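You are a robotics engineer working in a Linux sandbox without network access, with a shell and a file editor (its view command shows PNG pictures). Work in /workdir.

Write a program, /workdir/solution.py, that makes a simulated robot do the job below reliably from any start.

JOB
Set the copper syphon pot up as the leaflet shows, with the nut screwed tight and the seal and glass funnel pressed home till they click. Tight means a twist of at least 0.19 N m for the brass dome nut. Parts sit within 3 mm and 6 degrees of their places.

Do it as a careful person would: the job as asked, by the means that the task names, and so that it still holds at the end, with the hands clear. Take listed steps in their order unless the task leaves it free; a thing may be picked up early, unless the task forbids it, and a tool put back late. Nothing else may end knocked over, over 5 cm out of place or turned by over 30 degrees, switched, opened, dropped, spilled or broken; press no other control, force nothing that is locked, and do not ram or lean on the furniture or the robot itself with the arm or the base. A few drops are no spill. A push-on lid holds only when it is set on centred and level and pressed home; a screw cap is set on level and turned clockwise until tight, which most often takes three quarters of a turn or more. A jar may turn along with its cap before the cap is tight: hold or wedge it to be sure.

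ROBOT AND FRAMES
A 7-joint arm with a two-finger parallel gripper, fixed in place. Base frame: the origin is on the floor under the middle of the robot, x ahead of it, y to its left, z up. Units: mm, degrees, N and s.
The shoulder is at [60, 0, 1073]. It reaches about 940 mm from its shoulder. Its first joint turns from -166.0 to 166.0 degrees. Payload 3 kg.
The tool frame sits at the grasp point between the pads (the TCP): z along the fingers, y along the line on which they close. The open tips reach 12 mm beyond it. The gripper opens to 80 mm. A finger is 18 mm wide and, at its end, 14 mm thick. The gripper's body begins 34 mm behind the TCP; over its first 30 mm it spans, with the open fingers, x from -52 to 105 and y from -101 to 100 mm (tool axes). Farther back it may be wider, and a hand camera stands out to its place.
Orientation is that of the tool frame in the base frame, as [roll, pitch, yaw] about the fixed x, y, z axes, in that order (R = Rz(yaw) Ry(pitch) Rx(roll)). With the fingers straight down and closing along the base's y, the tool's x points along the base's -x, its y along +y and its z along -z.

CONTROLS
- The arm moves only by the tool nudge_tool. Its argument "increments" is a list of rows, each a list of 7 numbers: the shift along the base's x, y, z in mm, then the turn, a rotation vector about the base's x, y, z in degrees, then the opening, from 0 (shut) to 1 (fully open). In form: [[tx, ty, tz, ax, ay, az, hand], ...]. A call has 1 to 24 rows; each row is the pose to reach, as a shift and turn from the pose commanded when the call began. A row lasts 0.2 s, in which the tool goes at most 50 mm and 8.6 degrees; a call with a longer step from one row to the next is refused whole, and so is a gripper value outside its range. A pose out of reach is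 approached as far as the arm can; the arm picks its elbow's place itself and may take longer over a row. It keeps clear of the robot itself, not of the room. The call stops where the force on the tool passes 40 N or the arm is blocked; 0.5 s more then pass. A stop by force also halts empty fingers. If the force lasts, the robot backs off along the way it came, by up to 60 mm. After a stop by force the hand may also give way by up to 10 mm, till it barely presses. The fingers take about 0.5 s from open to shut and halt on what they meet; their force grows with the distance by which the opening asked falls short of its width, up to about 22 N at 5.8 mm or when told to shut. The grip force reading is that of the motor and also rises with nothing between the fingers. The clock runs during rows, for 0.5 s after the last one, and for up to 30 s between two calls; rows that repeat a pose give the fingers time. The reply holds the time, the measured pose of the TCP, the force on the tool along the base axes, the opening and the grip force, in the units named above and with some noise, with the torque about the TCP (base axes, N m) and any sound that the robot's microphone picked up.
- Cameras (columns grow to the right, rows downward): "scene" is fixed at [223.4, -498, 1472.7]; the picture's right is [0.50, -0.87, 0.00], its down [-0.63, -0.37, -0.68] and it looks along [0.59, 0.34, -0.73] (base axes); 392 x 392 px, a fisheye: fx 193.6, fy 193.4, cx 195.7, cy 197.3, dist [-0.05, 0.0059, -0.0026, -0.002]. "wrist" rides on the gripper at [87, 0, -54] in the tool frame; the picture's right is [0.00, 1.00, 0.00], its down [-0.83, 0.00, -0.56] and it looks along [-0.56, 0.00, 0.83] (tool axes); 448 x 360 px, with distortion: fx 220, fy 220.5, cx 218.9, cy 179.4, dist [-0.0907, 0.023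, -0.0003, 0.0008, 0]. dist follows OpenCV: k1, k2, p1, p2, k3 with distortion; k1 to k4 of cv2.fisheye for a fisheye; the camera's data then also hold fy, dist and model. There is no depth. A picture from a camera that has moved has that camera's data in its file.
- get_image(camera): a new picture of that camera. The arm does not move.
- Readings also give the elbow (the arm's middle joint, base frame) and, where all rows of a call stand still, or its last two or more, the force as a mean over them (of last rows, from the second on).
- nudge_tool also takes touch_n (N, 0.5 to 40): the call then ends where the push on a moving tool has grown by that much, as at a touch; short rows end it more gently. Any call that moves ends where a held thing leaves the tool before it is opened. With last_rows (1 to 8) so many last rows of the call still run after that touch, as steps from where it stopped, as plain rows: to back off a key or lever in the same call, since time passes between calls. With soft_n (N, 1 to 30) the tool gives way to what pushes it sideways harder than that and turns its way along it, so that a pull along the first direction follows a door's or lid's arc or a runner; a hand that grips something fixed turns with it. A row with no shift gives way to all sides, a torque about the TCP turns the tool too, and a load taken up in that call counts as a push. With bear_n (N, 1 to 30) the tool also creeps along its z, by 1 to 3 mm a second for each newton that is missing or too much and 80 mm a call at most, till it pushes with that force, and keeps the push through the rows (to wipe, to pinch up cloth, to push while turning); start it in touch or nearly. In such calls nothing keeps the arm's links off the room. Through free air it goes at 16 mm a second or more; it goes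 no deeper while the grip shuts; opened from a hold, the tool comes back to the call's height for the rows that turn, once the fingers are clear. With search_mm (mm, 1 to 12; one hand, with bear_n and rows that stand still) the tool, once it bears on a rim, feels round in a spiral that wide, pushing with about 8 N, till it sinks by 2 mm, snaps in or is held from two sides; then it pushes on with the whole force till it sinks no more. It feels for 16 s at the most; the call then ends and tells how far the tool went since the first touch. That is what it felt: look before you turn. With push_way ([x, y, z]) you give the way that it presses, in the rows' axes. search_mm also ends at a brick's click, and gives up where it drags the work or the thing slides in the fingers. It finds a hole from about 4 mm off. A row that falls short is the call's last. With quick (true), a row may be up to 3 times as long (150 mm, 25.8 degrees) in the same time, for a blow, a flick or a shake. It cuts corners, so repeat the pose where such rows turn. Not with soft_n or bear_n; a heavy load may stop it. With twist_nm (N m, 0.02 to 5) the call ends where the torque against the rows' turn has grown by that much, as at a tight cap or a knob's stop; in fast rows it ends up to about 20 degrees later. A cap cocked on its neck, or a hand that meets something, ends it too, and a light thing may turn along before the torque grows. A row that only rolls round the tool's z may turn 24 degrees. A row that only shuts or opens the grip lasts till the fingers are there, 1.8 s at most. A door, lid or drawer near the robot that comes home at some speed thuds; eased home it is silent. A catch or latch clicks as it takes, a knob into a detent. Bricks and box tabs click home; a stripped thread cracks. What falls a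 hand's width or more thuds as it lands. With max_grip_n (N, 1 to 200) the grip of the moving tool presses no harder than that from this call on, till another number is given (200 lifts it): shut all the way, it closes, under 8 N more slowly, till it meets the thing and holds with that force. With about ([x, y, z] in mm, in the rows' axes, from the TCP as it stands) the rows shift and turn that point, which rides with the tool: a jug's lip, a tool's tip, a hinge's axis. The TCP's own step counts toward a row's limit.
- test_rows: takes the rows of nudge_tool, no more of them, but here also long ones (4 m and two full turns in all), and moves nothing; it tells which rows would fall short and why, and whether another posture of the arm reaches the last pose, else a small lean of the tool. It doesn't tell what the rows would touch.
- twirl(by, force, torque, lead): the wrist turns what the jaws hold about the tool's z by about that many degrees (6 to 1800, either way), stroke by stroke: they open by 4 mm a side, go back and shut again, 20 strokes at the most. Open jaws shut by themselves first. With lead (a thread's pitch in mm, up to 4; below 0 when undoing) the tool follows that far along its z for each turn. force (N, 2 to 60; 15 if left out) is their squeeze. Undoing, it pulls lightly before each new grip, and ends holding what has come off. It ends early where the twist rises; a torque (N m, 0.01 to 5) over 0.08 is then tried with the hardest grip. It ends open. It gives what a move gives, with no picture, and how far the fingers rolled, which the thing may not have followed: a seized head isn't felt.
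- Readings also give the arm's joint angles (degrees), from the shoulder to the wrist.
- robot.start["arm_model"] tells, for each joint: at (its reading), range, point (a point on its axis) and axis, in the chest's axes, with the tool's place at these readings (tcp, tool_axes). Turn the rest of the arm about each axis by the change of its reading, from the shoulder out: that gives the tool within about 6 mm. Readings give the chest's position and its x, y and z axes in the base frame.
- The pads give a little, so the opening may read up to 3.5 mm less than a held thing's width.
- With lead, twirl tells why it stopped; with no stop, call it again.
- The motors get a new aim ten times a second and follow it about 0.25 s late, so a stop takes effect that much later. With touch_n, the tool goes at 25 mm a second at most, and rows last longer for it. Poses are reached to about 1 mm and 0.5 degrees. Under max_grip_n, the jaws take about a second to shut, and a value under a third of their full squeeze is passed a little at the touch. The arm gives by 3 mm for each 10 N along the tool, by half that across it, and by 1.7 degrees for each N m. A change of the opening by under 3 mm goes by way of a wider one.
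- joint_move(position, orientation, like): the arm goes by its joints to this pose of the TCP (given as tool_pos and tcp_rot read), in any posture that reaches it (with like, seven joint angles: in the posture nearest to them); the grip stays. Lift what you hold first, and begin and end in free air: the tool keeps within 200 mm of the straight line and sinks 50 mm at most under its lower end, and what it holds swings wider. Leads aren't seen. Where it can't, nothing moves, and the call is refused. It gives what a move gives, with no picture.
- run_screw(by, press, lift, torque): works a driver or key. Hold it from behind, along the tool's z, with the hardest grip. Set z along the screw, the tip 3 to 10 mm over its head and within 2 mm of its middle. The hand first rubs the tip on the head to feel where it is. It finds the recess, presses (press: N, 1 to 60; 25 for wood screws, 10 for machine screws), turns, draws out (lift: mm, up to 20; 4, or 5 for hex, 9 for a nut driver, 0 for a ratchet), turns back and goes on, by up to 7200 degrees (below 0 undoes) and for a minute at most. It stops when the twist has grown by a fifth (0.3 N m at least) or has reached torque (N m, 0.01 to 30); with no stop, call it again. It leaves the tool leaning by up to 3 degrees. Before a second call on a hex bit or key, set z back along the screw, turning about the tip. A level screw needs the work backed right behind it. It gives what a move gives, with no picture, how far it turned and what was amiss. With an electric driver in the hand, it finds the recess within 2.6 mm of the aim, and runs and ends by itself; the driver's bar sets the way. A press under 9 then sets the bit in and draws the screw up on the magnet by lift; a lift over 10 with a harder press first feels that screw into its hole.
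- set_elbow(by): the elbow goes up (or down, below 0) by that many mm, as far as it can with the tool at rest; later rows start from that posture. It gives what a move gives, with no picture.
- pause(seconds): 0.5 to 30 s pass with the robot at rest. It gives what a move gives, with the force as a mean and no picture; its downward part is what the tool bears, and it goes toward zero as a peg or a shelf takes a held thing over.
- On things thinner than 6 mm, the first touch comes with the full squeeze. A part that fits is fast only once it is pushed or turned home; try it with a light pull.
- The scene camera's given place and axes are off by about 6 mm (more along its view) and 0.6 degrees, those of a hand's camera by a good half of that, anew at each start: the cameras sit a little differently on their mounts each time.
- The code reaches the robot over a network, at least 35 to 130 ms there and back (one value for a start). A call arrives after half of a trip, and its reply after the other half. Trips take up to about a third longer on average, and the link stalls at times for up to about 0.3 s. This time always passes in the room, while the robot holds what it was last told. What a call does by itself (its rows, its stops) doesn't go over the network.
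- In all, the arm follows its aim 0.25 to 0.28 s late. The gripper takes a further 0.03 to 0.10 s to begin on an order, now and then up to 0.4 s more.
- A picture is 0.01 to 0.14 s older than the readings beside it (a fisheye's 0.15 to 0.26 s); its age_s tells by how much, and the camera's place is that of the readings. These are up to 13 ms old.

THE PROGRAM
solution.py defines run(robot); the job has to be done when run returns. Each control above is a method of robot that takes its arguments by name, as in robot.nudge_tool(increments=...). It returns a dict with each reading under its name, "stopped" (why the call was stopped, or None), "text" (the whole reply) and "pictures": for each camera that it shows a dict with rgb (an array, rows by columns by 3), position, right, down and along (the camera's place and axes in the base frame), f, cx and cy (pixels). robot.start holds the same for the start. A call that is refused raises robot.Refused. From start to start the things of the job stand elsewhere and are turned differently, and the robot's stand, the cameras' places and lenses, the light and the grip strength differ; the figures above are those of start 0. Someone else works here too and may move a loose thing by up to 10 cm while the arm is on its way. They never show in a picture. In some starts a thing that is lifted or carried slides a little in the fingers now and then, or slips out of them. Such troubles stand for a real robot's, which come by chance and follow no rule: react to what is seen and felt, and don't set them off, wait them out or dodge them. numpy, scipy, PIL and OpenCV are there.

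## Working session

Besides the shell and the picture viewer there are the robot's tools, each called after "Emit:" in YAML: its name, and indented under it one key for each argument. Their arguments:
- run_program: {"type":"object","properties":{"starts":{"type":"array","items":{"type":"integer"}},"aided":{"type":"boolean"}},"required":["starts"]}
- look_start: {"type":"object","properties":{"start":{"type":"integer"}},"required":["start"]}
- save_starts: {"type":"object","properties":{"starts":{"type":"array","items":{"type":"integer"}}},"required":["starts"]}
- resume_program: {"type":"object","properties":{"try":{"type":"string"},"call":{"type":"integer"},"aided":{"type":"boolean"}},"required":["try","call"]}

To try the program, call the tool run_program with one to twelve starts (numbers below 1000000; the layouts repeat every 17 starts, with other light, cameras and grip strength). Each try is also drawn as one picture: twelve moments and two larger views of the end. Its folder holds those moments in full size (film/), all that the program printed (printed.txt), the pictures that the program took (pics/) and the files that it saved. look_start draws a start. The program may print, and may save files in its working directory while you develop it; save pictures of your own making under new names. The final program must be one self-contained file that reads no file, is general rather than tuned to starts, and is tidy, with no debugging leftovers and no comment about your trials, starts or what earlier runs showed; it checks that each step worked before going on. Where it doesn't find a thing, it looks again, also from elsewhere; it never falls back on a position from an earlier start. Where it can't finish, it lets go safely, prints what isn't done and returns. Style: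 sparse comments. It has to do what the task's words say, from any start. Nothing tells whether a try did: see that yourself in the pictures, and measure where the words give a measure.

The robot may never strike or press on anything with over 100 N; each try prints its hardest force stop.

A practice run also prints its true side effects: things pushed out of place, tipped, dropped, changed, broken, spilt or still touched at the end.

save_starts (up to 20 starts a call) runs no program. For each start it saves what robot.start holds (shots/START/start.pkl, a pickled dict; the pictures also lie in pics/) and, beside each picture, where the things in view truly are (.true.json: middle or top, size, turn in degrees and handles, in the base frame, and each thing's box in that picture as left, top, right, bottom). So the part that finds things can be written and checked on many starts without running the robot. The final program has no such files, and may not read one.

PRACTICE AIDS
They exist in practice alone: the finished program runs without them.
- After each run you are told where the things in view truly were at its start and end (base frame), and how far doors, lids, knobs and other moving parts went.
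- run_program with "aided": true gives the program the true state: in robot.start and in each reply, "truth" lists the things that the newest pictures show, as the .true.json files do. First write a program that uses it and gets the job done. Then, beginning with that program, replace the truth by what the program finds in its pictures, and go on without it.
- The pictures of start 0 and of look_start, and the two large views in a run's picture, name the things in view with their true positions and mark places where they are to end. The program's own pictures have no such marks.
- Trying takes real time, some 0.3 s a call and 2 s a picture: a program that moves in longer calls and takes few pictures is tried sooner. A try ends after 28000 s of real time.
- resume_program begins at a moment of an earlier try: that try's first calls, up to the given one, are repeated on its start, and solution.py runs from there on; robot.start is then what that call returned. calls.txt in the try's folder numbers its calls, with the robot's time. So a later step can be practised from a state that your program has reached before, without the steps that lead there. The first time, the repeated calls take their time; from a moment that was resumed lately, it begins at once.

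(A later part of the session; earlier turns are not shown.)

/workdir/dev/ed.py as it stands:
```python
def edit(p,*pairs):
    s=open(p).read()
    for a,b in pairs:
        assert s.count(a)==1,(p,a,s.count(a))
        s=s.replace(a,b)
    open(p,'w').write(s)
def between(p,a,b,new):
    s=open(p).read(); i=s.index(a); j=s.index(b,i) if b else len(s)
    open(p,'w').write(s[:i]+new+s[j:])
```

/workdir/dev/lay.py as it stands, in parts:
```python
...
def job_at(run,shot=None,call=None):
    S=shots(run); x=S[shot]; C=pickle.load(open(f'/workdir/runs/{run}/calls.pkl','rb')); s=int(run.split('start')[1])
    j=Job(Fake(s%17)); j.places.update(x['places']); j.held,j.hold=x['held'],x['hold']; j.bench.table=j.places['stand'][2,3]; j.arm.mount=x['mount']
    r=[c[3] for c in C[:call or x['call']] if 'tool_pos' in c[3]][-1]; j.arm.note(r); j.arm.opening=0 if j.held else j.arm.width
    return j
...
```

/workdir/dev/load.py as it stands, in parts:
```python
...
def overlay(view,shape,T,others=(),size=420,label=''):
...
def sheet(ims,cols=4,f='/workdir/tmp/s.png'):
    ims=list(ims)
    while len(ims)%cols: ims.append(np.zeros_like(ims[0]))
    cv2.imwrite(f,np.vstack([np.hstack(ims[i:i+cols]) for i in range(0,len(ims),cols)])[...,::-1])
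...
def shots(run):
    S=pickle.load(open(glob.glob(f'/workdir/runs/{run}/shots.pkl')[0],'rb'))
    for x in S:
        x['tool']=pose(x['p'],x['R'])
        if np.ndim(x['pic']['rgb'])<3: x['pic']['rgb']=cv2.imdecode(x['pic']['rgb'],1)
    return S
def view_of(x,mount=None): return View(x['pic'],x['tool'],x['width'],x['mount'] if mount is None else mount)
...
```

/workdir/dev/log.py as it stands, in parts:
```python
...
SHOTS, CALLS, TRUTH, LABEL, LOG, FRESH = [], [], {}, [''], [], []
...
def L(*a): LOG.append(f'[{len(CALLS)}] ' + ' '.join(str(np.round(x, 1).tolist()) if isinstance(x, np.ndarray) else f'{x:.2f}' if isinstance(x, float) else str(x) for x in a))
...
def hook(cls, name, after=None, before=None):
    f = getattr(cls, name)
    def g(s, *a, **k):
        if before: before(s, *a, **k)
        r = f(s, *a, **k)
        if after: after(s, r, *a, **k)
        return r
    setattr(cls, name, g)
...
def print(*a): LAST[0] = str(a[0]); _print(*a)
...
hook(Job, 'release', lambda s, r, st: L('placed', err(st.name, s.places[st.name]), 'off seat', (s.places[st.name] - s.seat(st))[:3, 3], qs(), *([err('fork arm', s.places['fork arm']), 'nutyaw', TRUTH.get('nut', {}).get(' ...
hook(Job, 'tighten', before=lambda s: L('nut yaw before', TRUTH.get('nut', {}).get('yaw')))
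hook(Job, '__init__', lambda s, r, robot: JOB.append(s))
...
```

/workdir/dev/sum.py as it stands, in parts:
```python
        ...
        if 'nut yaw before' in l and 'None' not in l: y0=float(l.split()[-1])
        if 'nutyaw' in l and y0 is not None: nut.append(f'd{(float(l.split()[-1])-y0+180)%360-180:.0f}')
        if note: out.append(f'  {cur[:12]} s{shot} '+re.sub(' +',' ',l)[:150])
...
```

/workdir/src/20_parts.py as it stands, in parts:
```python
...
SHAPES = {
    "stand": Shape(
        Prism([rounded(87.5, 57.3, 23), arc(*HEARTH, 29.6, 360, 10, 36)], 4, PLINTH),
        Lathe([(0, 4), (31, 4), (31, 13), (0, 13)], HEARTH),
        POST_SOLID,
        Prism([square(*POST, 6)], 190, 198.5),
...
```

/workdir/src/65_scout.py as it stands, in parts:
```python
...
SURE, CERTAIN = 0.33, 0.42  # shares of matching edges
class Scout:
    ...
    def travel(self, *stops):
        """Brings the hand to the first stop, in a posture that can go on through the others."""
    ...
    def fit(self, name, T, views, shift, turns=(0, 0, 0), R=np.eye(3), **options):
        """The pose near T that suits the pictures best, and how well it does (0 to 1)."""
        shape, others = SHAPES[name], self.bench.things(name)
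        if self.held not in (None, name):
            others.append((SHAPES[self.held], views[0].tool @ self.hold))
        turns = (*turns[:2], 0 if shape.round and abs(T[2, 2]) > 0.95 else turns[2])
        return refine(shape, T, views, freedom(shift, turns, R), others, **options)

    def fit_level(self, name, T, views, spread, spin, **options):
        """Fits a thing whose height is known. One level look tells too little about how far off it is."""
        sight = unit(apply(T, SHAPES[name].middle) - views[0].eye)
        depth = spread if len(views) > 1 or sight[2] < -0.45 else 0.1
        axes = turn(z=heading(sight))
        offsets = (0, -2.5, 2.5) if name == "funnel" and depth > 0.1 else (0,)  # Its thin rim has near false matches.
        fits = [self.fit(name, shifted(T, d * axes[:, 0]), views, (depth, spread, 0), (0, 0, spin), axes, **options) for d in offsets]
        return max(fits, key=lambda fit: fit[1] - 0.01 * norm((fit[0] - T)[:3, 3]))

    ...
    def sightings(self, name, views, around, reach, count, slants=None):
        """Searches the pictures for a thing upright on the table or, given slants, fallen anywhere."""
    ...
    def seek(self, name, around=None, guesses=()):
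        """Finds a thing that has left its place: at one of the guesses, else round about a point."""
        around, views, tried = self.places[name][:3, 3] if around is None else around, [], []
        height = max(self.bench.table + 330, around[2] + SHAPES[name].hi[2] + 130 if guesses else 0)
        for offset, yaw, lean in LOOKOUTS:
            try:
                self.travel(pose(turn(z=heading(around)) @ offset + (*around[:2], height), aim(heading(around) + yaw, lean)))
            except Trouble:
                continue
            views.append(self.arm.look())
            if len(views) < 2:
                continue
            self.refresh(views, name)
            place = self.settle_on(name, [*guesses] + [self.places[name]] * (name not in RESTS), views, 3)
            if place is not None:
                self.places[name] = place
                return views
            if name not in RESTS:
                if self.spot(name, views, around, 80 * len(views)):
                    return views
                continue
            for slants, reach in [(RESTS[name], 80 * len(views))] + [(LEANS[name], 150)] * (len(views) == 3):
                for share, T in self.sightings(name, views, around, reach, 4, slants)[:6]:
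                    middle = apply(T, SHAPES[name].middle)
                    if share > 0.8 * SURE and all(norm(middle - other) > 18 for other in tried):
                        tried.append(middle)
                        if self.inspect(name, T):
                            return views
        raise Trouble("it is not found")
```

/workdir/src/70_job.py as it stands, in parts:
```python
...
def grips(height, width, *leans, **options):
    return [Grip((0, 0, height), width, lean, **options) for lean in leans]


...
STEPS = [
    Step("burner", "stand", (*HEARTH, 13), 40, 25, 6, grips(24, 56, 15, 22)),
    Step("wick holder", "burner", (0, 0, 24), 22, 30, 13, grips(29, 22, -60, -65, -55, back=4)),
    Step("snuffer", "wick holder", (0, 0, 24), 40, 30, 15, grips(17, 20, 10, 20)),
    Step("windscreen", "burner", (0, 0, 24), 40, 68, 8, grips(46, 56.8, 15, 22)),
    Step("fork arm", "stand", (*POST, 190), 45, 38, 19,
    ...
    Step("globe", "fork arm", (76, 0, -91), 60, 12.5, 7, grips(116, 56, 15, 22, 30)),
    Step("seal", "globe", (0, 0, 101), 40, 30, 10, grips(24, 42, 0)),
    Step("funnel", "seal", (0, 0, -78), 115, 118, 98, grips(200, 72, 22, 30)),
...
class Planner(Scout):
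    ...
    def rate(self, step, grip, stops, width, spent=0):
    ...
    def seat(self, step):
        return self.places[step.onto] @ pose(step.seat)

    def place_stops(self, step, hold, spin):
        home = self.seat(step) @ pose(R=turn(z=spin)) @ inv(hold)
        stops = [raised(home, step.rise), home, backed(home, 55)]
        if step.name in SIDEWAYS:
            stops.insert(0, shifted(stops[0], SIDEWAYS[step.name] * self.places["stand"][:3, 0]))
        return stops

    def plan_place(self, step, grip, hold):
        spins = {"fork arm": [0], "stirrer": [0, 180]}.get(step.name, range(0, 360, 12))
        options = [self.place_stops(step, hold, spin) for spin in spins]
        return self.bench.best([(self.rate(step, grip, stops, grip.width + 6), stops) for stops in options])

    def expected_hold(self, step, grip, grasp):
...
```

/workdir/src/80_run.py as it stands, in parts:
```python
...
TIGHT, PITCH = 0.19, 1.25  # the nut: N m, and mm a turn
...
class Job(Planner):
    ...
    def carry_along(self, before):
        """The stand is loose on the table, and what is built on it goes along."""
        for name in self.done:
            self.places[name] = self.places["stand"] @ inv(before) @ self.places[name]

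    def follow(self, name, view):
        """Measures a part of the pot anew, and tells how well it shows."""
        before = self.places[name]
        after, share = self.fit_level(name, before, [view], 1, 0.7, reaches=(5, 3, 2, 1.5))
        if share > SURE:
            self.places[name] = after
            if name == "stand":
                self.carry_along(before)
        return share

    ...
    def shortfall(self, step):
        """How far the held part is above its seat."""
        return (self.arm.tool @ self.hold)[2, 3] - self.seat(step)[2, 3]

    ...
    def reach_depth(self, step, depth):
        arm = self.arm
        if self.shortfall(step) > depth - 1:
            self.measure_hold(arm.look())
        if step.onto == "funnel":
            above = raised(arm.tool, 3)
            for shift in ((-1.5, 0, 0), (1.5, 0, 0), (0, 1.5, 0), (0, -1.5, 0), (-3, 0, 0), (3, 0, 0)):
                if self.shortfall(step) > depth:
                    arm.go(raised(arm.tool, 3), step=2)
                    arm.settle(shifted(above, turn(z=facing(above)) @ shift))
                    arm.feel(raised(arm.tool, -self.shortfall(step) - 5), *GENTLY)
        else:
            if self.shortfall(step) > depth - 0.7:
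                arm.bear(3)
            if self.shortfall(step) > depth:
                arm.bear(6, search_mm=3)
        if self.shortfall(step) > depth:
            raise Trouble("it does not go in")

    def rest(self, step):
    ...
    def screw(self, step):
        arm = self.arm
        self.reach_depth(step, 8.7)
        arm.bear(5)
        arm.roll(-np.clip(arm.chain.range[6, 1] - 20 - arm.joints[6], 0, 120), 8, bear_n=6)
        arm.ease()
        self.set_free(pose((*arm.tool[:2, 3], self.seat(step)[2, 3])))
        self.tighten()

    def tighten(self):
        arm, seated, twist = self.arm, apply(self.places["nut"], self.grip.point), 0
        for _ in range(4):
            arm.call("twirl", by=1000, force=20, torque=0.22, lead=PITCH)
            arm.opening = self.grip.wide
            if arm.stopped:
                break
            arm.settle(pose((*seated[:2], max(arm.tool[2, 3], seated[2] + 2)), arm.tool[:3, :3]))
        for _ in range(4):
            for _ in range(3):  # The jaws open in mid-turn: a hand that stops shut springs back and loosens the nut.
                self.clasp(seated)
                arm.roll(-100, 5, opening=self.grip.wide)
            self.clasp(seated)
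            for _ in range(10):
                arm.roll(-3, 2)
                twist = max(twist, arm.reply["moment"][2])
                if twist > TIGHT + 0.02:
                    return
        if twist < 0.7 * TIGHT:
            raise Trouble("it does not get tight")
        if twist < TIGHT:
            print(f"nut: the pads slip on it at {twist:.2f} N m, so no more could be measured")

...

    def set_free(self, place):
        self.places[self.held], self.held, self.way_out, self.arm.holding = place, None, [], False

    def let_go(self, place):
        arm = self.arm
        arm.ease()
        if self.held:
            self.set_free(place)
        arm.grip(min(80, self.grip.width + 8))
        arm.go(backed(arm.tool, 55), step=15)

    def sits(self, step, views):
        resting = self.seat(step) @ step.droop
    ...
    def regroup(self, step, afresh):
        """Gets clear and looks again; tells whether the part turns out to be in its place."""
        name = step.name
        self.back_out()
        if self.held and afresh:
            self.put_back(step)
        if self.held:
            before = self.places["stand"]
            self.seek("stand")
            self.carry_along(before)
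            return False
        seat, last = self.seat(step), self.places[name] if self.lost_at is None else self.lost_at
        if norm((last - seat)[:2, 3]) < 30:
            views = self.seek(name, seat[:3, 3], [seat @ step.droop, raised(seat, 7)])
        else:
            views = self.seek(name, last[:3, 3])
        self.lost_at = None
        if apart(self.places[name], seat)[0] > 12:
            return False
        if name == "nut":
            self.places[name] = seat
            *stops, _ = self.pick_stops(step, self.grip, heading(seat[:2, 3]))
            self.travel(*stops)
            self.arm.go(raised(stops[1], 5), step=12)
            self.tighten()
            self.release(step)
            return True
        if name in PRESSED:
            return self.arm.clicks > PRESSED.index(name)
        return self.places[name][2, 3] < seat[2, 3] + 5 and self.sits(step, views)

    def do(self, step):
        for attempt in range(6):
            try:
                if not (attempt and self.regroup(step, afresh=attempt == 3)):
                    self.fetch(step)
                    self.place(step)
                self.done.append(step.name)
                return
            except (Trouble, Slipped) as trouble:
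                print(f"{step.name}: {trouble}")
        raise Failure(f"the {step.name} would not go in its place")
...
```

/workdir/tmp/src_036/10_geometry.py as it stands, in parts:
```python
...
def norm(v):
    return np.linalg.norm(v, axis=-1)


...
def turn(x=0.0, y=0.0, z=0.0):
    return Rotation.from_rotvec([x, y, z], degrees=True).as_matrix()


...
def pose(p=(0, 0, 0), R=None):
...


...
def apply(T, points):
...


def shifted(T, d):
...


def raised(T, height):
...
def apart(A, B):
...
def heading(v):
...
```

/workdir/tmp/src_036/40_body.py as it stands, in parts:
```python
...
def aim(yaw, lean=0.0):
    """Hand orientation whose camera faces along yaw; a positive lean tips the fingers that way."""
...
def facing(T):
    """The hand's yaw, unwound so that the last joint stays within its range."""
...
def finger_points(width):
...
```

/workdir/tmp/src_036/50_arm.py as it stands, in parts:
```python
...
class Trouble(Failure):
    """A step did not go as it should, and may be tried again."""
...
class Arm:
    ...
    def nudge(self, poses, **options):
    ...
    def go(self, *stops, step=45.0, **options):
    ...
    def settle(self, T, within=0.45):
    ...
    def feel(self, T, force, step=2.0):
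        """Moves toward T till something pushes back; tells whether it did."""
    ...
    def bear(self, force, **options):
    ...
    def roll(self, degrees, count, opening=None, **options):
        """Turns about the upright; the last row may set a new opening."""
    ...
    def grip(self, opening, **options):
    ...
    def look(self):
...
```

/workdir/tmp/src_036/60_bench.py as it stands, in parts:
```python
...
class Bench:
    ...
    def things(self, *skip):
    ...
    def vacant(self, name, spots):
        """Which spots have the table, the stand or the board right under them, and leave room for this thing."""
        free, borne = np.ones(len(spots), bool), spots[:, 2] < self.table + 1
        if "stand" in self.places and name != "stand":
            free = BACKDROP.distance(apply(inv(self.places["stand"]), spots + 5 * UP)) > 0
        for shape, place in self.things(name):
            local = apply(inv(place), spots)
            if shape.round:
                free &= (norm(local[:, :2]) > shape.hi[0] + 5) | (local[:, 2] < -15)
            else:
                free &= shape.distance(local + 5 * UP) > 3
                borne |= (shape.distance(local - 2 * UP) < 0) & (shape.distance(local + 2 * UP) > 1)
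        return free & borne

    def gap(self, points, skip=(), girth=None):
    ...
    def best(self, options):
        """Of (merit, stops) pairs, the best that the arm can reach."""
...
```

```bash
cd /workdir && ls dev; for r in 030_start17 031_start17 032_start32 033_start17; do echo "== $r"; cut -c1-170 runs/$r/printed.txt | head -42; done
```

```text
ba.py
base.py
build.sh
calls.py
drop.py
e1.py
e2.py
e3.py
e4.py
e5.py
e6.py
ed.py
geo.py
kin.py
lay.py
load.py
log.py
p.sh
rect.py
shapes.py
show.py
slides.py
sum.py
t_col.py
t_corner.py
t_judge.py
t_plan.py
t_scan.py
t_stir.py
t_stock.py
t_turn.py
tune.py
x1.py
x2.py
x3.py
x4.py
x5.py
x6.py
== 030_start17
after twirl [-46, -57]
grip 22.9 [-0.07, 0.01, 0.05] [-46, -57]
0.08[-46, -57] 0.01[-46, -57] 0.14[-46, -57] 0.09[-46, -57] 0.14[-47, -57] 0.17[-47, -57] -0.05[-47, -57] 0.05[-47, -57]
open [-47, -57]
grip 42.9 [0.02, -0.01, 0.12] [-47, -57]
0.02[-47, -57] 0.04[-47, -57] 0.06[-47, -57] 0.13[-47, -57] 0.24[-48, -57] 0.15[-49, -57] 0.13[-49, -57] 0.15[-50, -57]
-0.09[-49, -57] -0.02[-49, -57] -0.08[-49, -57] -0.12[-49, -57] 0.00[-49, -57] -0.12[-48, -57] -0.16[-48, -57] -0.15[-47, -57] -0.09[-45, -57] -0.08[-43, -57] -0.03[-41, 
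0.06[-36, -57] 0.05[-37, -57] 0.07[-38, -57] 0.08[-39, -57] 0.06[-40, -57] 0.10[-41, -57] 0.16[-42, -57] 0.09[-42, -57] 0.07[-44, -57] 0.11[-45, -57] 0.14[-46, -57] 0.15[
== 031_start17
after twirl [-46, -57]
grip 43.3 [0.09, 0.06, 0.02] [-46, -57]
0.01 -0.08 -0.02 -0.05 -0.01 -0.03 -0.05[-25, -57]
0.5 0.07 m0 0.04 stop rolled 0.3 m -0.04 [-25, -57] 
0.5 0.1 m0 0.02 stop rolled 3.7 m 0.03 [-28, -57] 
0.5 0.13 m0 -0.01 stop rolled 7.6 m -0.04 [-36, -57] 
0.5 0.16 m0 0.01 stop rolled 0.9 m 0.03 [-37, -57] 
0.5 0.19 m0 0.0 stop rolled 2.7 m -0.07 [-39, -57] 
0.5 0.22 m0 0.0 stop rolled 1.2 m 0.01 [-41, -57] 
0.5 0.25 m0 0.04 stop rolled 0.7 m -0.02 [-41, -57] 
0.5 0.28 m0 0.0 stop rolled 6.3 m -0.02 [-44, -57] 
0.5 0.32 m0 -0.08 none rolled 11.4 m 0.14 [-47, -57] 
0.5 0.36 m0 0.06 stop rolled 11.3 m 0.01 [-48, -57] 
0.5 0.42 m0 -0.03 none rolled 11.2 m 0.29 [-51, -57] 
grip 42.7 [-0.09, -0.11, 0.06] [-51, -57]
-0.05 -0.13 -0.06 -0.10 -0.07 -0.11 -0.12 -0.08[-41, -57]
2.0 0.07 m0 0.02 stop rolled 0.4 m -0.09 [-40, -57] 
2.0 0.1 m0 0.04 stop rolled 0.1 m 0.03 [-39, -57] 
2.0 0.13 m0 0.0 stop rolled 0.3 m -0.11 [-40, -57] 
2.0 0.16 m0 0.0 stop rolled 0.5 m -0.08 [-40, -57] 
2.0 0.19 m0 0.02 stop rolled 0.6 m -0.08 [-40, -57] 
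2.0 0.22 m0 -0.01 stop rolled 1.3 m 0.07 [-41, -57] 
2.0 0.25 m0 0.02 stop rolled 0.5 m -0.13 [-41, -57] 
2.0 0.28 m0 0.0 stop rolled 3.0 m -0.14 [-44, -57] 
2.0 0.32 m0 0.01 stop rolled 3.0 m -0.1 [-46, -57] 
2.0 0.36 m0 -0.02 stop rolled 4.9 m -0.03 [-48, -57] 
2.0 0.42 m0 -0.09 none rolled 47.3 m 0.3 [-50, -57] 
== 032_start32
after twirl -106/-53
3  0.07 w24.9 -106/-53  0.04 w25.3 -107/-53  0.00 w24.8 -108/-53  | undo  -98/-53
8  0.04 w25.2 -105/-53  0.21 w24.9 -106/-53  0.18 w25.2 -107/-53  | undo  -92/-53
20  0.01 w25.3 -107/-53  -0.05 w25.4 -109/-54  0.04 w25.2 -110/-54  | undo  -103/-54
0.7  0.19 w25.4 -104/-54  0.16 w25.0 -105/-54  0.17 w24.9 -106/-54  0.22 w24.9 -107/-54  | undo  -92/-54
0.07 0.10[-96/-54] 0.11 0.13[-99/-54] 0.21 0.20[-102/-54] 0.20 0.17[-103/-54] 0.17 0.15[-103/-54] 0.16 0.09[-104/-54] 0.07 0.06[-104/-54] 0.04 0.07[-104/-54] 0.12 0.13[-1
== 033_start17
after twirl -46/-57
20  -54/-57 [491.0, 540.0]   -55/-57 [491.0, 540.0]   -56/-58 [491.0, 541.0]   -56/-58 [491.0, 541.0]   -56/-58 [491.0, 541.0] 
0.21 0.26 0.30 0.26 0.24 0.08 0.13 0.06 0.19 0.27 0.43 0.31 -57/-58 | undo -54/-58
10  -55/-58 [491.0, 541.0]   -55/-58 [491.0, 541.0]   -55/-58 [491.0, 541.0]   -56/-58 [491.0, 541.0] 
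0.21 0.24 0.29 0.27 0.24 0.20 0.12 0.06 0.16 0.29 0.37 0.28 -57/-58 | undo -53/-58
20  -55/-58 [491.0, 541.0]   -56/-58 [491.0, 541.0]   -57/-58 [491.0, 541.0]   -57/-58 [491.0, 541.0] 
0.34 0.36 0.15 0.23 0.19 0.03 0.11 0.19 0.35 0.36 0.31 0.27 -58/-58 | undo -55/-58
```

```bash
cd /workdir && sed -n '/seal pick/,/funnel pick/p' runs/037_start58/log.txt | cut -c1-170 | grep -v shot | head -50; cat > dev/x5.py <<'E'
exec(open('dev/lay.py').read())
for run,k in (('037_start58',45),('037_start60',46),('037_start62',40)):
    j=job_at(run,k); st=STEPS[7]; g=st.grips[0]; print(j.hold[:3,3].round(2), j.places['globe'][2,3], j.places['fork arm'][2,3])
    for spin in (0,90,180,270):
        stops=j.place_stops(st,j.hold,spin); print('  ',round(j.bench.gap(apply(stops[1],finger_points(48))),2), round(j.rate(st,g,stops,48),1),end='')
    print()
E
python3 dev/x5.py; sed -n '/globe pick/,/seal pick/p' runs/037_start54/log.txt | cut -c1-170 | grep -v joint_move | head -70
```

```text
[289] == seal pick  t 747.20
[292] see seal err [0.1, -0.4, 0.0] tilt 0.0/0 q 0.74
[305] picked 40.20 lean 0 yaw 56.50 q 0.63
[305] == seal place  t 771.50
[305] == seal REGROUP seal: there is no room to set it in t 771.50
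[305] SEEK stand
[311] see lid err [0.8, 0.6, -0.4] tilt 0.0/0 q 0.64
[311] see stand err [0.2, -0.1, 2.6] tilt 0.0/0 yaw -47.2/-47.0 q 0.70
[311] == seal place  t 781.50
[311] == seal REGROUP seal: there is no room to set it in t 781.50
[311] SEEK stand
[317] see lid err [1.1, 0.6, -0.4] tilt 0.0/0 q 0.66
[317] see stand err [0.0, -0.2, 2.6] tilt 0.0/0 yaw -47.0/-47.0 q 0.69
[317] == seal place  t 791.60
[317] == seal REGROUP seal: there is no room to set it in t 791.60
[322]    nudge_tool {'touch_n': 3} [592.4, 339.5, 772.6] F [-0.1, 0.8, -0.8] w 40.20 stopped in row 22: the force on the tool changed by as much as was ask  
[324] SEEK seal
[330] see lid err [1.0, 0.6, -0.4] tilt 0.0/0 q 0.77
[330] see seal NONE q 
[330] sight seal 0 0.73 t0 h0 [1,0,0]; 0.48 t58 h180 [6,0,7]; 0.37 t180 h0 [7,2,0]; 0.34 t180 h0 [7,3,0]; 0.34 t90 h-179 [5,2,11]
[336] judge seal 0 0.77 t0 h0 [0,0,0]; 0.69 t1 h36 [0,0,0]; 0.69 t1 h33 [0,0,0]; 0.24 t58 h-15 [-4,-1,7]; 0.22 t143 h8 [-3,-1,10]
[336] == seal pick  t 847.00
[339] see seal err [0.2, -0.0, 0.0] tilt 0.0/0 q 0.74
[351] picked 40.40 lean 0 yaw 56.50 q 0.60
[351] == seal place  t 875.80
[354] hold err [0.4, 0.0, -0.7] tilt 0.4/0 [-0.7, -0.1, 24.2] q 0.61 0.62 0.14 0.21 0.68 0.17 0.24
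[354] follow stand err [0.0, -0.2, 2.6] tilt 0.0/0 yaw -46.8/-47.0 q 0.66
[354] follow globe err [-0.5, -0.3, -0.0] tilt 0.0/0 q 0.60
[359]    nudge_tool {'touch_n': 3} [547.5, 481.6, 973.8] F [-0.3, 0.8, -1.4] w 40.40 stopped in row 11: the force on the tool changed by as much as was ask snap 
[359] depth -0.40 off [0.6, 0.5]
[359] depth after -0.40
[359] release -0.40
[363] follow stand err [0.0, -0.2, 2.6] tilt 0.0/0 yaw -46.8/-47.0 q 0.67
[363] see seal err [-0.2, -0.3, 0.0] tilt 0.0/0 q 0.68
[363] placed err [-0.2, -0.3, 0.0] tilt 0.0/0 off seat [0.3, 0.0, 0.0] q 
[363] == funnel pick  t 895.90
[-0.43 -0.1  22.9 ] 848.9999999999994 939.9999999999987
   -0.25 -99.0   -0.25 -99.0   -0.25 -99.0   -0.25 -99.0
[-0.3   0.18 23.49] 848.9999999999982 939.9999999999969
   0.25 -99.0   0.25 -99.0   0.25 -99.0   0.25 -99.0
[-0.06  0.07 23.2 ] 848.9999999999989 939.9999999999978
   0.0 -99.0   0.0 -99.0   0.0 -99.0   0.0 -99.0
[227] == globe pick  t 613.20
[229]   shot 34
[230] see globe err [0.4, -0.7, 0.0] tilt 0.0/0 q 0.67
[238]   shot 35
[240] picked 54.70 lean 15 yaw 79.50 q 0.59
[240] == globe place  t 634.60
[243]   shot 36
[244] hold err [-0.9, -0.6, -0.3] tilt 0.2/0 [29.3, 0.1, 112.0] q 0.55 0.57 0.30 0.21 0.57 0.33 0.23
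[244] follow stand err [0.8, -0.5, 2.6] tilt 0.0/0 yaw -44.6/-45.0 q 0.58
[244] follow fork arm err [-0.4, -0.5, 0.4] tilt 0.0/0 yaw -45.4/-47.0 q 0.51
[246]    nudge_tool {'touch_n': 4} [563.1, 464.7, 976.6] F [-0.8, -0.7, -1.4] w 54.70 stopped in row 16: the force on the tool changed by as much as was ask  
[246] == globe REGROUP globe: it met something on the way in t 655.80
[247] SEEK stand
[249]   shot 37
[252]   shot 38
[253] see lid err [-0.0, -0.3, -0.4] tilt 0.0/0 q 0.39
[253] see seal err [-0.3, -0.9, 0.0] tilt 0.0/0 q 0.65
[253] see stand NONE q 0.26
[253] sight stand 0 0.21 t0 h0 [-72,-8,3]; 0.15 t0 h0 [-54,14,3]; 0.15 t0 h0 [-36,-155,3]; 0.14 t0 h0 [-162,-30,3]; 0.11 t0 h0 [-29,1,3]
[256]   shot 39
[257] see board no truth q 0.67
[257] see lid err [0.4, 0.0, -0.4] tilt 0.0/0 q 0.50
[257] see seal err [-0.4, -0.9, 0.0] tilt 0.0/0 q 0.65
[257] see stand NONE q 0.26
[257] sight stand 0 0.21 t0 h0 [200,82,3]; 0.14 t0 h0 [172,138,3]; 0.12 t0 h0 [160,140,3]; 0.11 t0 h0 [-50,-50,3]; 0.10 t0 h0 [46,-217,3]
[260]   shot 40
[261] see board no truth q 0.72
[261] see lid err [0.3, 0.1, -0.4] tilt 0.0/0 q 0.57
[261] see seal err [-0.4, -1.0, 0.0] tilt 0.0/0 q 0.61
[261] see stand NONE q 0.29
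[261] sight stand 0 0.22 t0 h0 [201,82,3]; 0.20 t0 h0 [-171,-186,3]; 0.18 t0 h0 [318,-38,3]; 0.17 t0 h0 [-194,-163,3]; 0.16 t0 h0 [-225,-131,3]
[261] == globe REGROUP globe: it is not found t 710.30
[261] SEEK stand
[264]   shot 41
[267]   shot 42
[268] see lid err [0.5, 0.1, -0.4] tilt 0.0/0 q 0.37
[268] see seal err [0.0, -0.6, 0.0] tilt 0.0/0 q 0.67
[268] see stand NONE q 0.26
[268] sight stand 0 0.17 t0 h0 [-52,-7,3]; 0.15 t0 h0 [-53,16,3]; 0.13 t0 h0 [-39,-158,3]; 0.12 t0 h0 [-10,-159,3]; 0.12 t0 h0 [-47,-54,3]
[271]   shot 43
[272] see board no truth q 0.66
[272] see lid err [0.7, 0.5, -0.4] tilt 0.0/0 q 0.50
[272] see seal err [-0.2, -0.5, 0.0] tilt 0.0/0 q 0.67
[272] see stand NONE q 0.26
[272] sight stand 0 0.22 t0 h0 [201,83,3]; 0.13 t0 h0 [162,137,3]; 0.11 t0 h0 [-16,-212,3]; 0.11 t0 h0 [-51,-51,3]; 0.10 t0 h0 [-38,17,3]
[275]   shot 44
[276] see board no truth q 0.71
[276] see lid err [0.3, 0.5, -0.4] tilt 0.0/0 q 0.54
[276] see seal err [-0.2, -0.5, 0.0] tilt 0.0/0 q 0.63
[276] see stand NONE q 0.30
[276] sight stand 0 0.22 t0 h0 [201,83,3]; 0.20 t0 h0 [-171,-185,3]; 0.20 t0 h0 [-171,-185,3]; 0.16 t0 h0 [-224,-132,3]; 0.15 t0 h0 [-194,-164,3]
[276] == globe REGROUP globe: it is not found t 787.20
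[281]    nudge_tool {'touch_n': 3} [435.3, 693.7, 877.9] F [0.0, 0.3, -0.2] w 54.70 stopped in row 10: the force on the tool changed by as much as was ask  
[283] SEEK globe
[285]   shot 45
[288]   shot 46
[289] see board err [-0.1, -0.3, 0.0] tilt 0.0/0 yaw -32.4/-32.0 q 0.74
[289] see globe err [0.5, 0.2, 0.0] tilt 0.0/0 q 0.67
[289] == globe pick  t 838.70
[292]   shot 47
[293] see globe err [0.7, 0.1, 0.0] tilt 0.0/0 q 0.70
[304]   shot 48
[306] picked 55.00 lean 15 yaw 79.45 q 0.57
[306] == globe place  t 866.30
[309]   shot 49
[310] hold err [-0.2, -0.2, 0.3] tilt 0.1/0 [29.9, 0.5, 112.1] q 0.56 0.58 0.31 0.18 0.59 0.35 0.24
[310] follow stand err [1.0, -0.4, 2.6] tilt 0.0/0 yaw -44.4/-45.0 q 0.54
[310] follow fork arm err [-0.7, -0.4, 0.4] tilt 0.0/0 yaw -44.7/-47.0 q 0.51
[313]   shot 50
[314] hold err [-0.5, -0.5, -0.2] tilt 0.1/0 [29.9, 0.5, 112.1] q 0.56 0.58 0.32 0.17 0.60 0.35 0.18
```

```bash
cd /workdir && for d in runs/037_* runs/034_*; do echo $(basename $d | cut -c10-) $(grep -h "nutyaw" $d/log.txt | sed 's/.*yaw \(-[0-9./-]*\) nutyaw.*/\1/') "|" $(grep -h "follow fork" $d/log.txt | sed 's/.*err \(\[[^]]*\]\).*yaw \([^ ]*\) q.*/\1 \2/' | head -2 | tr -d ','); done; cat > dev/x5.py <<'E'
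exec(open('dev/lay.py').read())
S=shots('037_start54'); ims=[]
for k in (33,36):
    x=S[k]; v=view_of(x); T=S[36]['places']['fork arm']; ims.append(overlay(v,SHAPES['fork arm'],T,size=448))
for k in (37,38,39,40):
    x=S[k]; v=view_of(x); j=job_at('037_start54',k); ims.append(overlay(v,SHAPES['stand'],x['places']['stand'],j.bench.things('stand')+[(SHAPES['globe'],v.tool@x['hold'])],size=448))
sheet(ims,3)
E
python3 dev/x5.py
```

```text
54 -46.6/-47.0 | [-0.4 -0.5 0.4] -45.4/-47.0 [-0.7 -0.4 0.4] -44.7/-47.0
55 -48.5/-49.0 | [-0.7 -0.6 0.4] -48.1/-49.0 [0.1 -0.1 0.4] -49.1/-49.0
56 -47.4/-48.0 | [-0.7 -0.3 0.4] -47.1/-48.0 [0.5 -0.1 0.4] -48.4/-48.0
57 -48.0/-48.0 | [-0.5 -0.3 0.4] -46.9/-48.0 [0.0 0.8 0.4] -48.2/-48.0
58 -48.9/-49.0 | [0.5 -0.8 0.4] -48.4/-49.0 [0.6 0.2 0.4] -49.2/-49.0
59 |
60 -48.1/-49.0 | [-0.3 0.8 0.4] -47.8/-49.0 [0.2 1.2 0.4] -48.6/-49.0
61 |
62 -46.7/-47.0 | [0.2 -0.1 0.4] -46.0/-47.0 [0.3 0.6 0.4] -46.6/-47.0
63 -47.7/-48.0 | [-0.3 -0.5 0.4] -47.2/-48.0 [0.4 -0.1 0.4] -48.0/-48.0
64 -47.1/-47.0 | [-0.0 0.1 0.4] -46.2/-47.0 [0.5 0.6 0.4] -47.3/-47.0
65 -45.7/-47.0 | [-0.0 0.1 0.4] -45.5/-47.0 [0.8 0.9 0.4] -47.3/-47.0
34 -46.3/-47.0 | [-0.2 -0.1 0.4] -45.3/-47.0 [0.5 0.9 0.4] -46.3/-47.0
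35 -48.2/-49.0 | [-0.3 -0.5 0.4] -47.9/-49.0 [-0.0 0.5 0.4] -48.7/-49.0
36 -47.8/-48.0 | [-0.5 -0.4 0.4] -47.2/-48.0 [0.2 -0.0 0.4] -48.2/-48.0
37 |
38 -47.7/-48.0 | [-0.7 0.4 0.4] -47.3/-48.0 [0.1 0.5 0.4] -48.4/-48.0
39 -47.6/-48.0 | [0.2 0.0 0.4] -46.9/-48.0 [0.6 0.7 0.4] -47.7/-48.0
40 -47.8/-48.0 | [-0.3 0.4 0.4] -47.7/-48.0 [0.3 1.0 0.4] -48.3/-48.0
41 -47.5/-48.0 | [-0.4 -0.5 0.4] -46.2/-48.0 [0.4 0.0 0.4] -47.9/-48.0
42 -47.1/-47.0 | [0.5 0.4 0.4] -46.5/-47.0 [1.1 0.9 0.4] -47.3/-47.0
43 |
44 -49.1/-49.0 | [-0.7 -0.3 0.4] -48.9/-49.0 [-0.2 0.3 0.4] -49.4/-49.0
45 |
```

View /workdir/tmp/s.png

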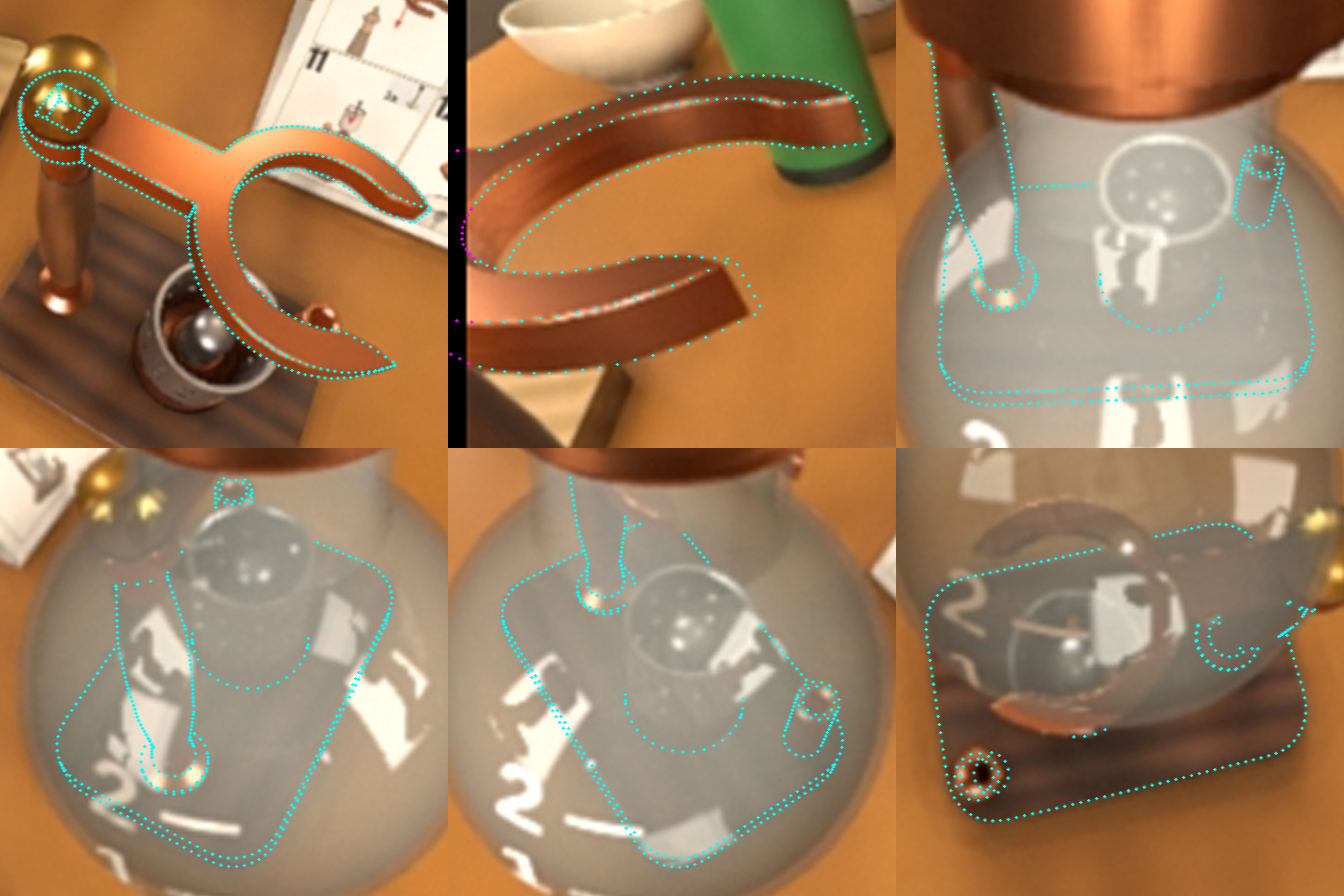

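```bash
cd /workdir && sed -n '/funnel pick/,/filter pick/p' runs/037_start62/log.txt | cut -c1-150 | grep -v "joint_move\|see lid\|see board\|sight" | head -24; for d in runs/037_* runs/034_*; do echo $(basename $d | cut -c10-) $(sed -n '/funnel place/,/filter pick/p' $d/log.txt | grep -h " hold \| depth [-0-9]\|search" | sed 's/.*hold err \(\[[^]]*\]\).* q \([0-9.]*\) .*/\1q\2/; s/.*depth \([-0-9.]*\) .*/d\1/; s/.*search.*/SEARCH/' | tr -d ','); done
```

```text
[332] == funnel pick  t 795.60
[334]   shot 52
[335] see funnel err [-0.2, -0.6, 0.5] tilt 0.0/0 q 0.54 0.54 0.54
[345]   shot 53
[347] picked 71.80 lean 22 yaw 61.94 q 0.33 0.33 0.38
[347] == funnel place  t 818.40
[349]   shot 54
[350] hold err [1.4, 3.0, 0.5] tilt 0.1/0 [71.5, 0.5, 186.4] q 0.33 0.31 0.22 0.19 0.37 0.31 0.27
[350] follow stand err [-0.0, -0.4, 2.6] tilt 0.0/0 yaw -45.5/-45.0 q 0.29
[350] follow seal err [0.1, -0.7, 0.0] tilt 0.0/0 q 0.57
[355]    nudge_tool {'touch_n': 3} [543.4, 478.0, 1166.5] F [0.7, 0.9, -1.4] w 71.80 stopped in row 7: the force on the tool changed by as much as was
[355] depth 94.91 off [0.0, 1.1]
[356]   shot 55
[357] hold err [1.6, 3.1, -0.1] tilt 0.1/0 [71.5, 0.5, 186.4] q 0.32 0.31 0.20 0.18 0.39 0.32 0.26
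[358]    nudge_tool {'bear_n': 3} [543.3, 478.4, 1163.4] F [0.99, 0.55, 0.31] w 71.80   
[359]    nudge_tool {'bear_n': 6, 'search_mm': 3} [543.3, 478.2, 1083.3] F [1.0, 0.52, -0.89] w 71.80   
[359] == funnel REGROUP funnel: it does not go in t 849.50
[360] SEEK stand
[362]   shot 56
[365]   shot 57
[366] see stand NONE q 0.26
[369]   shot 58
[370] see stand NONE q 0.28
[373]   shot 59
54 [0.0 -0.1 0.4]q0.38 d0.20
55 [-0.3 -0.4 0.7]q0.39 d0.20
56 [-1.1 -0.4 0.8]q0.36 d0.30
57 [0.2 -0.0 0.2]q0.37 d0.20
58 [-0.1 -0.4 1.1]q0.34 d93.60 [-0.4 -0.2 0.9]q0.36 SEARCH
59
60 [0.1 -0.1 0.3]q0.31 d0.53
61
62 [1.4 3.0 0.5]q0.33 d94.91 [1.6 3.1 -0.1]q0.32 SEARCH [-0.3 -0.4 0.4]q0.39 d0.30
63 [-0.3 -0.6 0.7]q0.40 d0.10
64 [2.1 1.2 0.5]q0.36 d1.00
65 [0.4 -0.2 0.6]q0.38 d0.30
34 [0.0 -0.4 0.2]q0.40 d0.10
35 [-0.3 -0.7 0.7]q0.37 d1.40
36 [-0.7 0.1 0.2]q0.43 d1.30
37
38 [-0.5 -0.5 0.3]q0.36 d0.01
39 [0.3 0.1 -0.1]q0.39 d1.00
40 [-0.2 -0.3 0.1]q0.37 d0.21
41 [2.5 0.9 0.3]q0.39 d0.51
42 [0.5 -0.5 0.2]q0.40 d0.10
43
44 [-0.2 -0.7 0.6]q0.42 d0.51
45
```

```bash
cd /workdir && cat > dev/x5.py <<'E'
exec(open('dev/lay.py').read())
for d in sorted(glob.glob('runs/03[47]_*')):
    r=d.split('/')[1]; S=shots(r); out=[]
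    for k,x in enumerate(S):
        if x['name']=='funnel pick' and x['held']=='funnel':
            j=job_at(r,k); v=view_of(x); T=v.tool@x['hold']; t=np.array(x['truth']['funnel']['centre']); sight=turn(z=heading(apply(T,SHAPES['funnel'].middle)-v.eye))
            e=lambda T:(sight.T@(apply(T,SHAPES['funnel'].middle)-t))[:2].round(1).tolist()
            out+=['prior',e(T)]
            for o in (0,-2.5,2.5):
                F,q=j.fit('funnel',shifted(T,o*sight[:,0]),[v],(.7,.7,0),(0,0,1),sight); out+=[f'| {q:.2f}',e(F)]
        if x['name'] in('filter place','lid place') and 'funnel' in x['truth']:
            j=job_at(r,k); v=view_of(x); T=x['places']['funnel']; t=np.array(x['truth']['funnel']['centre']); sight=turn(z=heading(apply(T,SHAPES['funnel'].middle)-v.eye))
            F,q=j.fit_level('funnel',T,[v],1,.7,reaches=(5,3,2,1.5))
            out+=[f"{x['name'][0]}{norm((apply(T,SHAPES['funnel'].middle)-t)[:2]):.1f}>{norm((apply(F,SHAPES['funnel'].middle)-t)[:2]):.1f}"]
    if out: print(r[-2:],*out)
E
python3 dev/x5.py | tr -d ','
```

```text
34 prior [-1.3 -0.1] | 0.31 [-0.8 0.1] | 0.29 [-1.2 0.0] | 0.28 [-0.2 0.1] f0.9>0.3 f0.3>0.6 f1.0>0.3 l0.6>0.3 l0.3>2.1
35 prior [-0.6 -1.0] | 0.35 [-0.7 -0.1] | 0.29 [-3.1 -1.2] | 0.30 [1.8 -0.8] f0.5>0.6 f0.6>0.5 f0.5>0.6 l0.7>0.4 l0.4>1.9
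36 prior [-0.4 0.6] | 0.39 [-0.3 0.4] | 0.38 [-0.6 0.3] | 0.37 [0.1 0.4] f0.3>0.3 f0.3>0.5 f0.6>0.1 l0.2>0.3 l0.2>0.4
38 prior [-0.8 1.3] | 0.37 [-0.6 0.2] | 0.31 [-2.9 1.2] | 0.36 [1.7 1.0] f0.5>0.4 f0.4>0.2 f0.8>0.3 l0.8>0.2 l0.2>0.4
39 prior [0.1 -0.6] | 0.42 [-0.1 -0.3] | 0.42 [-0.3 -0.3] | 0.36 [2.2 0.4] f0.6>0.5 f0.4>0.3 f0.3>0.9 l0.9>0.4 l0.4>0.6
40 prior [-0.1 1.3] | 0.38 [-0.0 0.3] | 0.38 [-0.3 0.3] | 0.33 [2.4 1.1] f0.6>0.4 f0.4>0.4 f0.4>0.6 l0.5>0.2 l0.2>0.7
41 prior [-0.7 0.5] | 0.34 [-1.0 0.5] | 0.34 [-1.2 0.5] | 0.39 [2.2 -0.4] f0.3>0.3 f0.3>0.6 f0.7>0.2 l0.9>0.7 l0.5>0.4
42 prior [-0.1 -0.4] | 0.34 [-0.1 -0.5] | 0.33 [-0.4 -0.5] | 0.30 [2.7 -0.5] f0.2>0.6 f0.6>0.3 f0.3>0.2 l0.7>0.1 l0.1>0.2
44 prior [-0.6 -1.8] | 0.41 [-1.1 -0.4] | 0.40 [-1.4 -0.4] | 0.31 [1.6 -1.0] f0.2>0.4 f0.4>0.2 f1.0>0.2 l0.8>0.3 l0.3>0.3
54 prior [-0.3 0.4] | 0.34 [-0.3 0.3] | 0.34 [-0.5 0.3] | 0.34 [2.2 -0.4] f0.5>0.6 f0.7>0.4 f0.7>0.5 l1.2>0.4 l0.4>0.4
55 prior [-0.8 0.3] | 0.42 [-1.0 -0.0] | 0.42 [-1.1 -0.0] | 0.34 [1.4 0.6] f0.3>0.3 f0.5>0.5 f0.5>0.2 l0.5>0.2 l0.2>0.5
56 prior [0.3 0.0] | 0.39 [-0.1 0.1] | 0.39 [-0.4 0.0] | 0.36 [0.9 0.1] f0.5>0.4 f0.4>0.4 f0.7>0.3 l1.0>0.2 l0.1>1.1
57 prior [-1.0 0.3] | 0.34 [-0.9 0.1] | 0.33 [-1.2 0.1] | 0.31 [0.2 0.4] f0.4>0.8 f0.8>0.2 f0.2>0.4 l0.4>0.1 l0.2>0.5
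58 prior [-0.5 -0.3] | 0.35 [-0.6 -0.9] | 0.35 [-0.8 -0.8] | 0.32 [2.7 0.1] f0.3>0.1 f0.1>0.2 f1.0>0.7 l1.1>0.5 l0.5>0.4
60 prior [-0.2 -0.4] | 0.31 [-0.1 -0.3] | 0.31 [-0.5 -0.3] | 0.27 [2.6 -0.5] f0.5>0.6 f0.7>0.5 f0.5>0.3 l0.5>0.3 l0.4>0.8
62 prior [0.2 0.8] | 0.33 [0.1 0.3] | 0.33 [-0.1 0.3] | 0.38 [3.6 1.4] prior [0.2 -0.2] | 0.31 [-0.6 0.2] | 0.31 [-0.8 0.2] | 0.30 [2.6 -0.7] f1.0>0.9 f0.9>0.8 f0.7>0.5 l1.0>0.8 l0.9>1.2
63 prior [-0.3 0.1] | 0.37 [-0.5 -0.4] | 0.36 [-0.8 -0.5] | 0.34 [1.6 0.1] f0.4>0.3 f0.2>0.2 f0.2>0.4 l0.3>0.6 l0.6>0.3
64 prior [-0.5 0.1] | 0.33 [-0.7 -0.2] | 0.32 [-1.0 -0.2] | 0.35 [2.0 -0.2] f0.3>0.6 f0.6>0.4 f0.4>0.5 l0.3>0.6 l0.6>0.4
65 prior [0.3 0.7] | 0.37 [-0.5 -0.0] | 0.36 [-0.7 -0.0] | 0.31 [2.7 0.9] f0.6>0.6 f0.5>0.8 f0.7>0.5 l0.7>0.3 l0.3>0.6
```

```bash
cd /workdir && cat > tmp/e.py <<'E'
exec(open('dev/ed.py').read())
edit('src/65_scout.py',
('if name == "funnel" and depth > 0.1 else','if name == "funnel" and depth > 2 else'),
('''            try:
                self.travel(pose(turn(z=heading(around)) @ offset + (*around[:2], height), aim(heading(around) + yaw, lean)))
''','''            T = pose(turn(z=heading(around)) @ offset + (*around[:2], height), aim(heading(around) + yaw, lean))
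            try:
                self.travel(shifted(T, 150 * T[:3, 1]) if self.held else T)  # It looks past what it holds.
'''))
edit('src/60_bench.py',("(local[:, 2] < -15)","(local[:, 2] < -10)"))
edit('src/70_job.py',
('grips(24, 42, 0)','grips(24.7, 42, 0)'),
('SIDEWAYS[step.name] * self.places["stand"][:3, 0]','SIDEWAYS[step.name] * self.seat(step)[:3, 0]'),
('''        return self.bench.best([(self.rate(step, grip, stops, grip.width + 6), stops) for stops in options])
''','''        return self.bench.best([(self.rate(step, grip, [raised(T, 1) for T in stops], grip.width + 6), stops) for stops in options])
'''))
edit('src/80_run.py',
('''                arm.bear(6, search_mm=3)
''','''                arm.bear(6, search_mm=3)
            if self.shortfall(step) > depth:
                arm.feel(raised(arm.tool, -self.shortfall(step) - 5), 3)
'''),
('''        self.set_free(pose((*arm.tool[:2, 3], self.seat(step)[2, 3])))
        self.tighten()
''','''        self.set_free(self.seat(step))
        self.tighten(step)
'''),
('''        arm, seated, twist = self.arm, apply(self.places["nut"], self.grip.point), 0
''','''        arm, seated, twist = self.arm, apply(self.seat(step), self.grip.point), 0
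'''),
("def tighten(self):","def tighten(self, step):"),
("            self.tighten()\n","            self.tighten(step)\n"),
('''        if self.held:
            before = self.places["stand"]
            self.seek("stand")
            self.carry_along(before)
            return False
''','''        before = self.places["stand"]
        self.seek("stand")
        self.carry_along(before)
        if self.held:
            return False
'''))
between('src/80_run.py','''        for _ in range(4):
            for _ in range(3):  # The jaws''','''    def set_free''','''        before = self.places["stand"]
        for _ in range(4):
            self.clasp(step)
            for _ in range(3):  # The jaws open in mid-turn: a hand that stops shut springs back and loosens the nut.
                if apart(before, self.places["stand"])[1] < 3:
                    arm.roll(-100, 5, opening=self.grip.wide)
                    self.clasp(step)
            for _ in range(10):
                arm.roll(-3, 2)
                twist = max(twist, arm.reply["moment"][2])
                if twist > TIGHT + 0.015:
                    return
        if twist < 0.7 * TIGHT:
            raise Trouble("it does not get tight")
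        if twist < TIGHT:
            print(f"nut: the pads slip on it at {twist:.2f} N m, so no more could be measured")

    def clasp(self, step):
        """Takes the nut dead centre; off centre, the hand would crank the stand round."""
        arm = self.arm
        if arm.opening < self.grip.wide:
            arm.grip(self.grip.wide)
        R = aim(facing(arm.tool) + arm.joints[6] + 30)
        arm.go(pose(apply(self.seat(step), self.grip.point), R))
        if self.follow("stand", arm.look()) < SURE:
            raise Trouble("the stand is not where it was")
        arm.settle(pose(apply(self.seat(step), self.grip.point), R), 0.7)
        arm.grip(0)
        if abs(arm.width - self.grip.width) > 3.5:
            raise Trouble("it is not on the post")
        if norm(arm.force[:2]) > 1.5:
            arm.nudge([shifted(arm.tool, arm.force * [0.4, 0.4, 0])] * 2)

''')
edit('src/80_run.py',
('''            self.places[name] = after
            if name == "stand":''','''            self.places[name] = after
            if name == "stand":'''))
edit('dev/log.py',("hook(Job, 'tighten', before=lambda s: ","hook(Job, 'clasp', lambda s, r, st: L('clasp', s.arm.tool[:3, 3], s.arm.force, 'nutyaw', TRUTH.get('nut', {}).get('yaw'), TRUTH.get('stand', {}).get('yaw')))\nhook(Job, 'tighten', before=lambda s, st: "))
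edit('dev/sum.py',("if 'nutyaw' in l and y0","if 'nutyaw' in l and 'clasp' not in l and y0"))
E
python3 tmp/e.py; dev/build.sh dev/log.py; cat > dev/x5.py <<'E'
exec(open('dev/lay.py').read())
# stand search after a big shift, with the stack on it
for r,ks in (('037_start59',(31,32)),('037_start61',(32,33))):
    S=shots(r); j=job_at(r,ks[-1]); V=[view_of(S[k]) for k in ks]
    print([(round(q,2),T[:2,3].round().tolist(),round(heading(T[:3,0]))) for q,T in j.sightings('stand',V,j.places['stand'][:3,3],160,6)[:3]], S[ks[-1]]['truth']['stand'])
E
python3 dev/x5.py
```

```text
1735 solution.py
[(np.float64(0.56), [525.0, 502.0], -59), (np.float64(0.36), [544.0, 522.0], -31), (np.float64(0.3), [499.0, 494.0], -86)] {'name': 'walnut syphon stand', 'centre': [526.0, 504.0, 854.0], 'size': [176.0, 116.0, 209.0], 'yaw': -58.0, 'tilt': 0, 'foot_top_z': [750.0, 959.0]}
[(np.float64(0.6), [549.0, 515.0], -63), (np.float64(0.4), [569.0, 532.0], -37), (np.float64(0.33), [518.0, 509.0], -95)] {'name': 'walnut syphon stand', 'centre': [550.0, 516.0, 854.0], 'size': [176.0, 116.0, 209.0], 'yaw': -63.0, 'tilt': 0, 'foot_top_z': [750.0, 959.0]}
```

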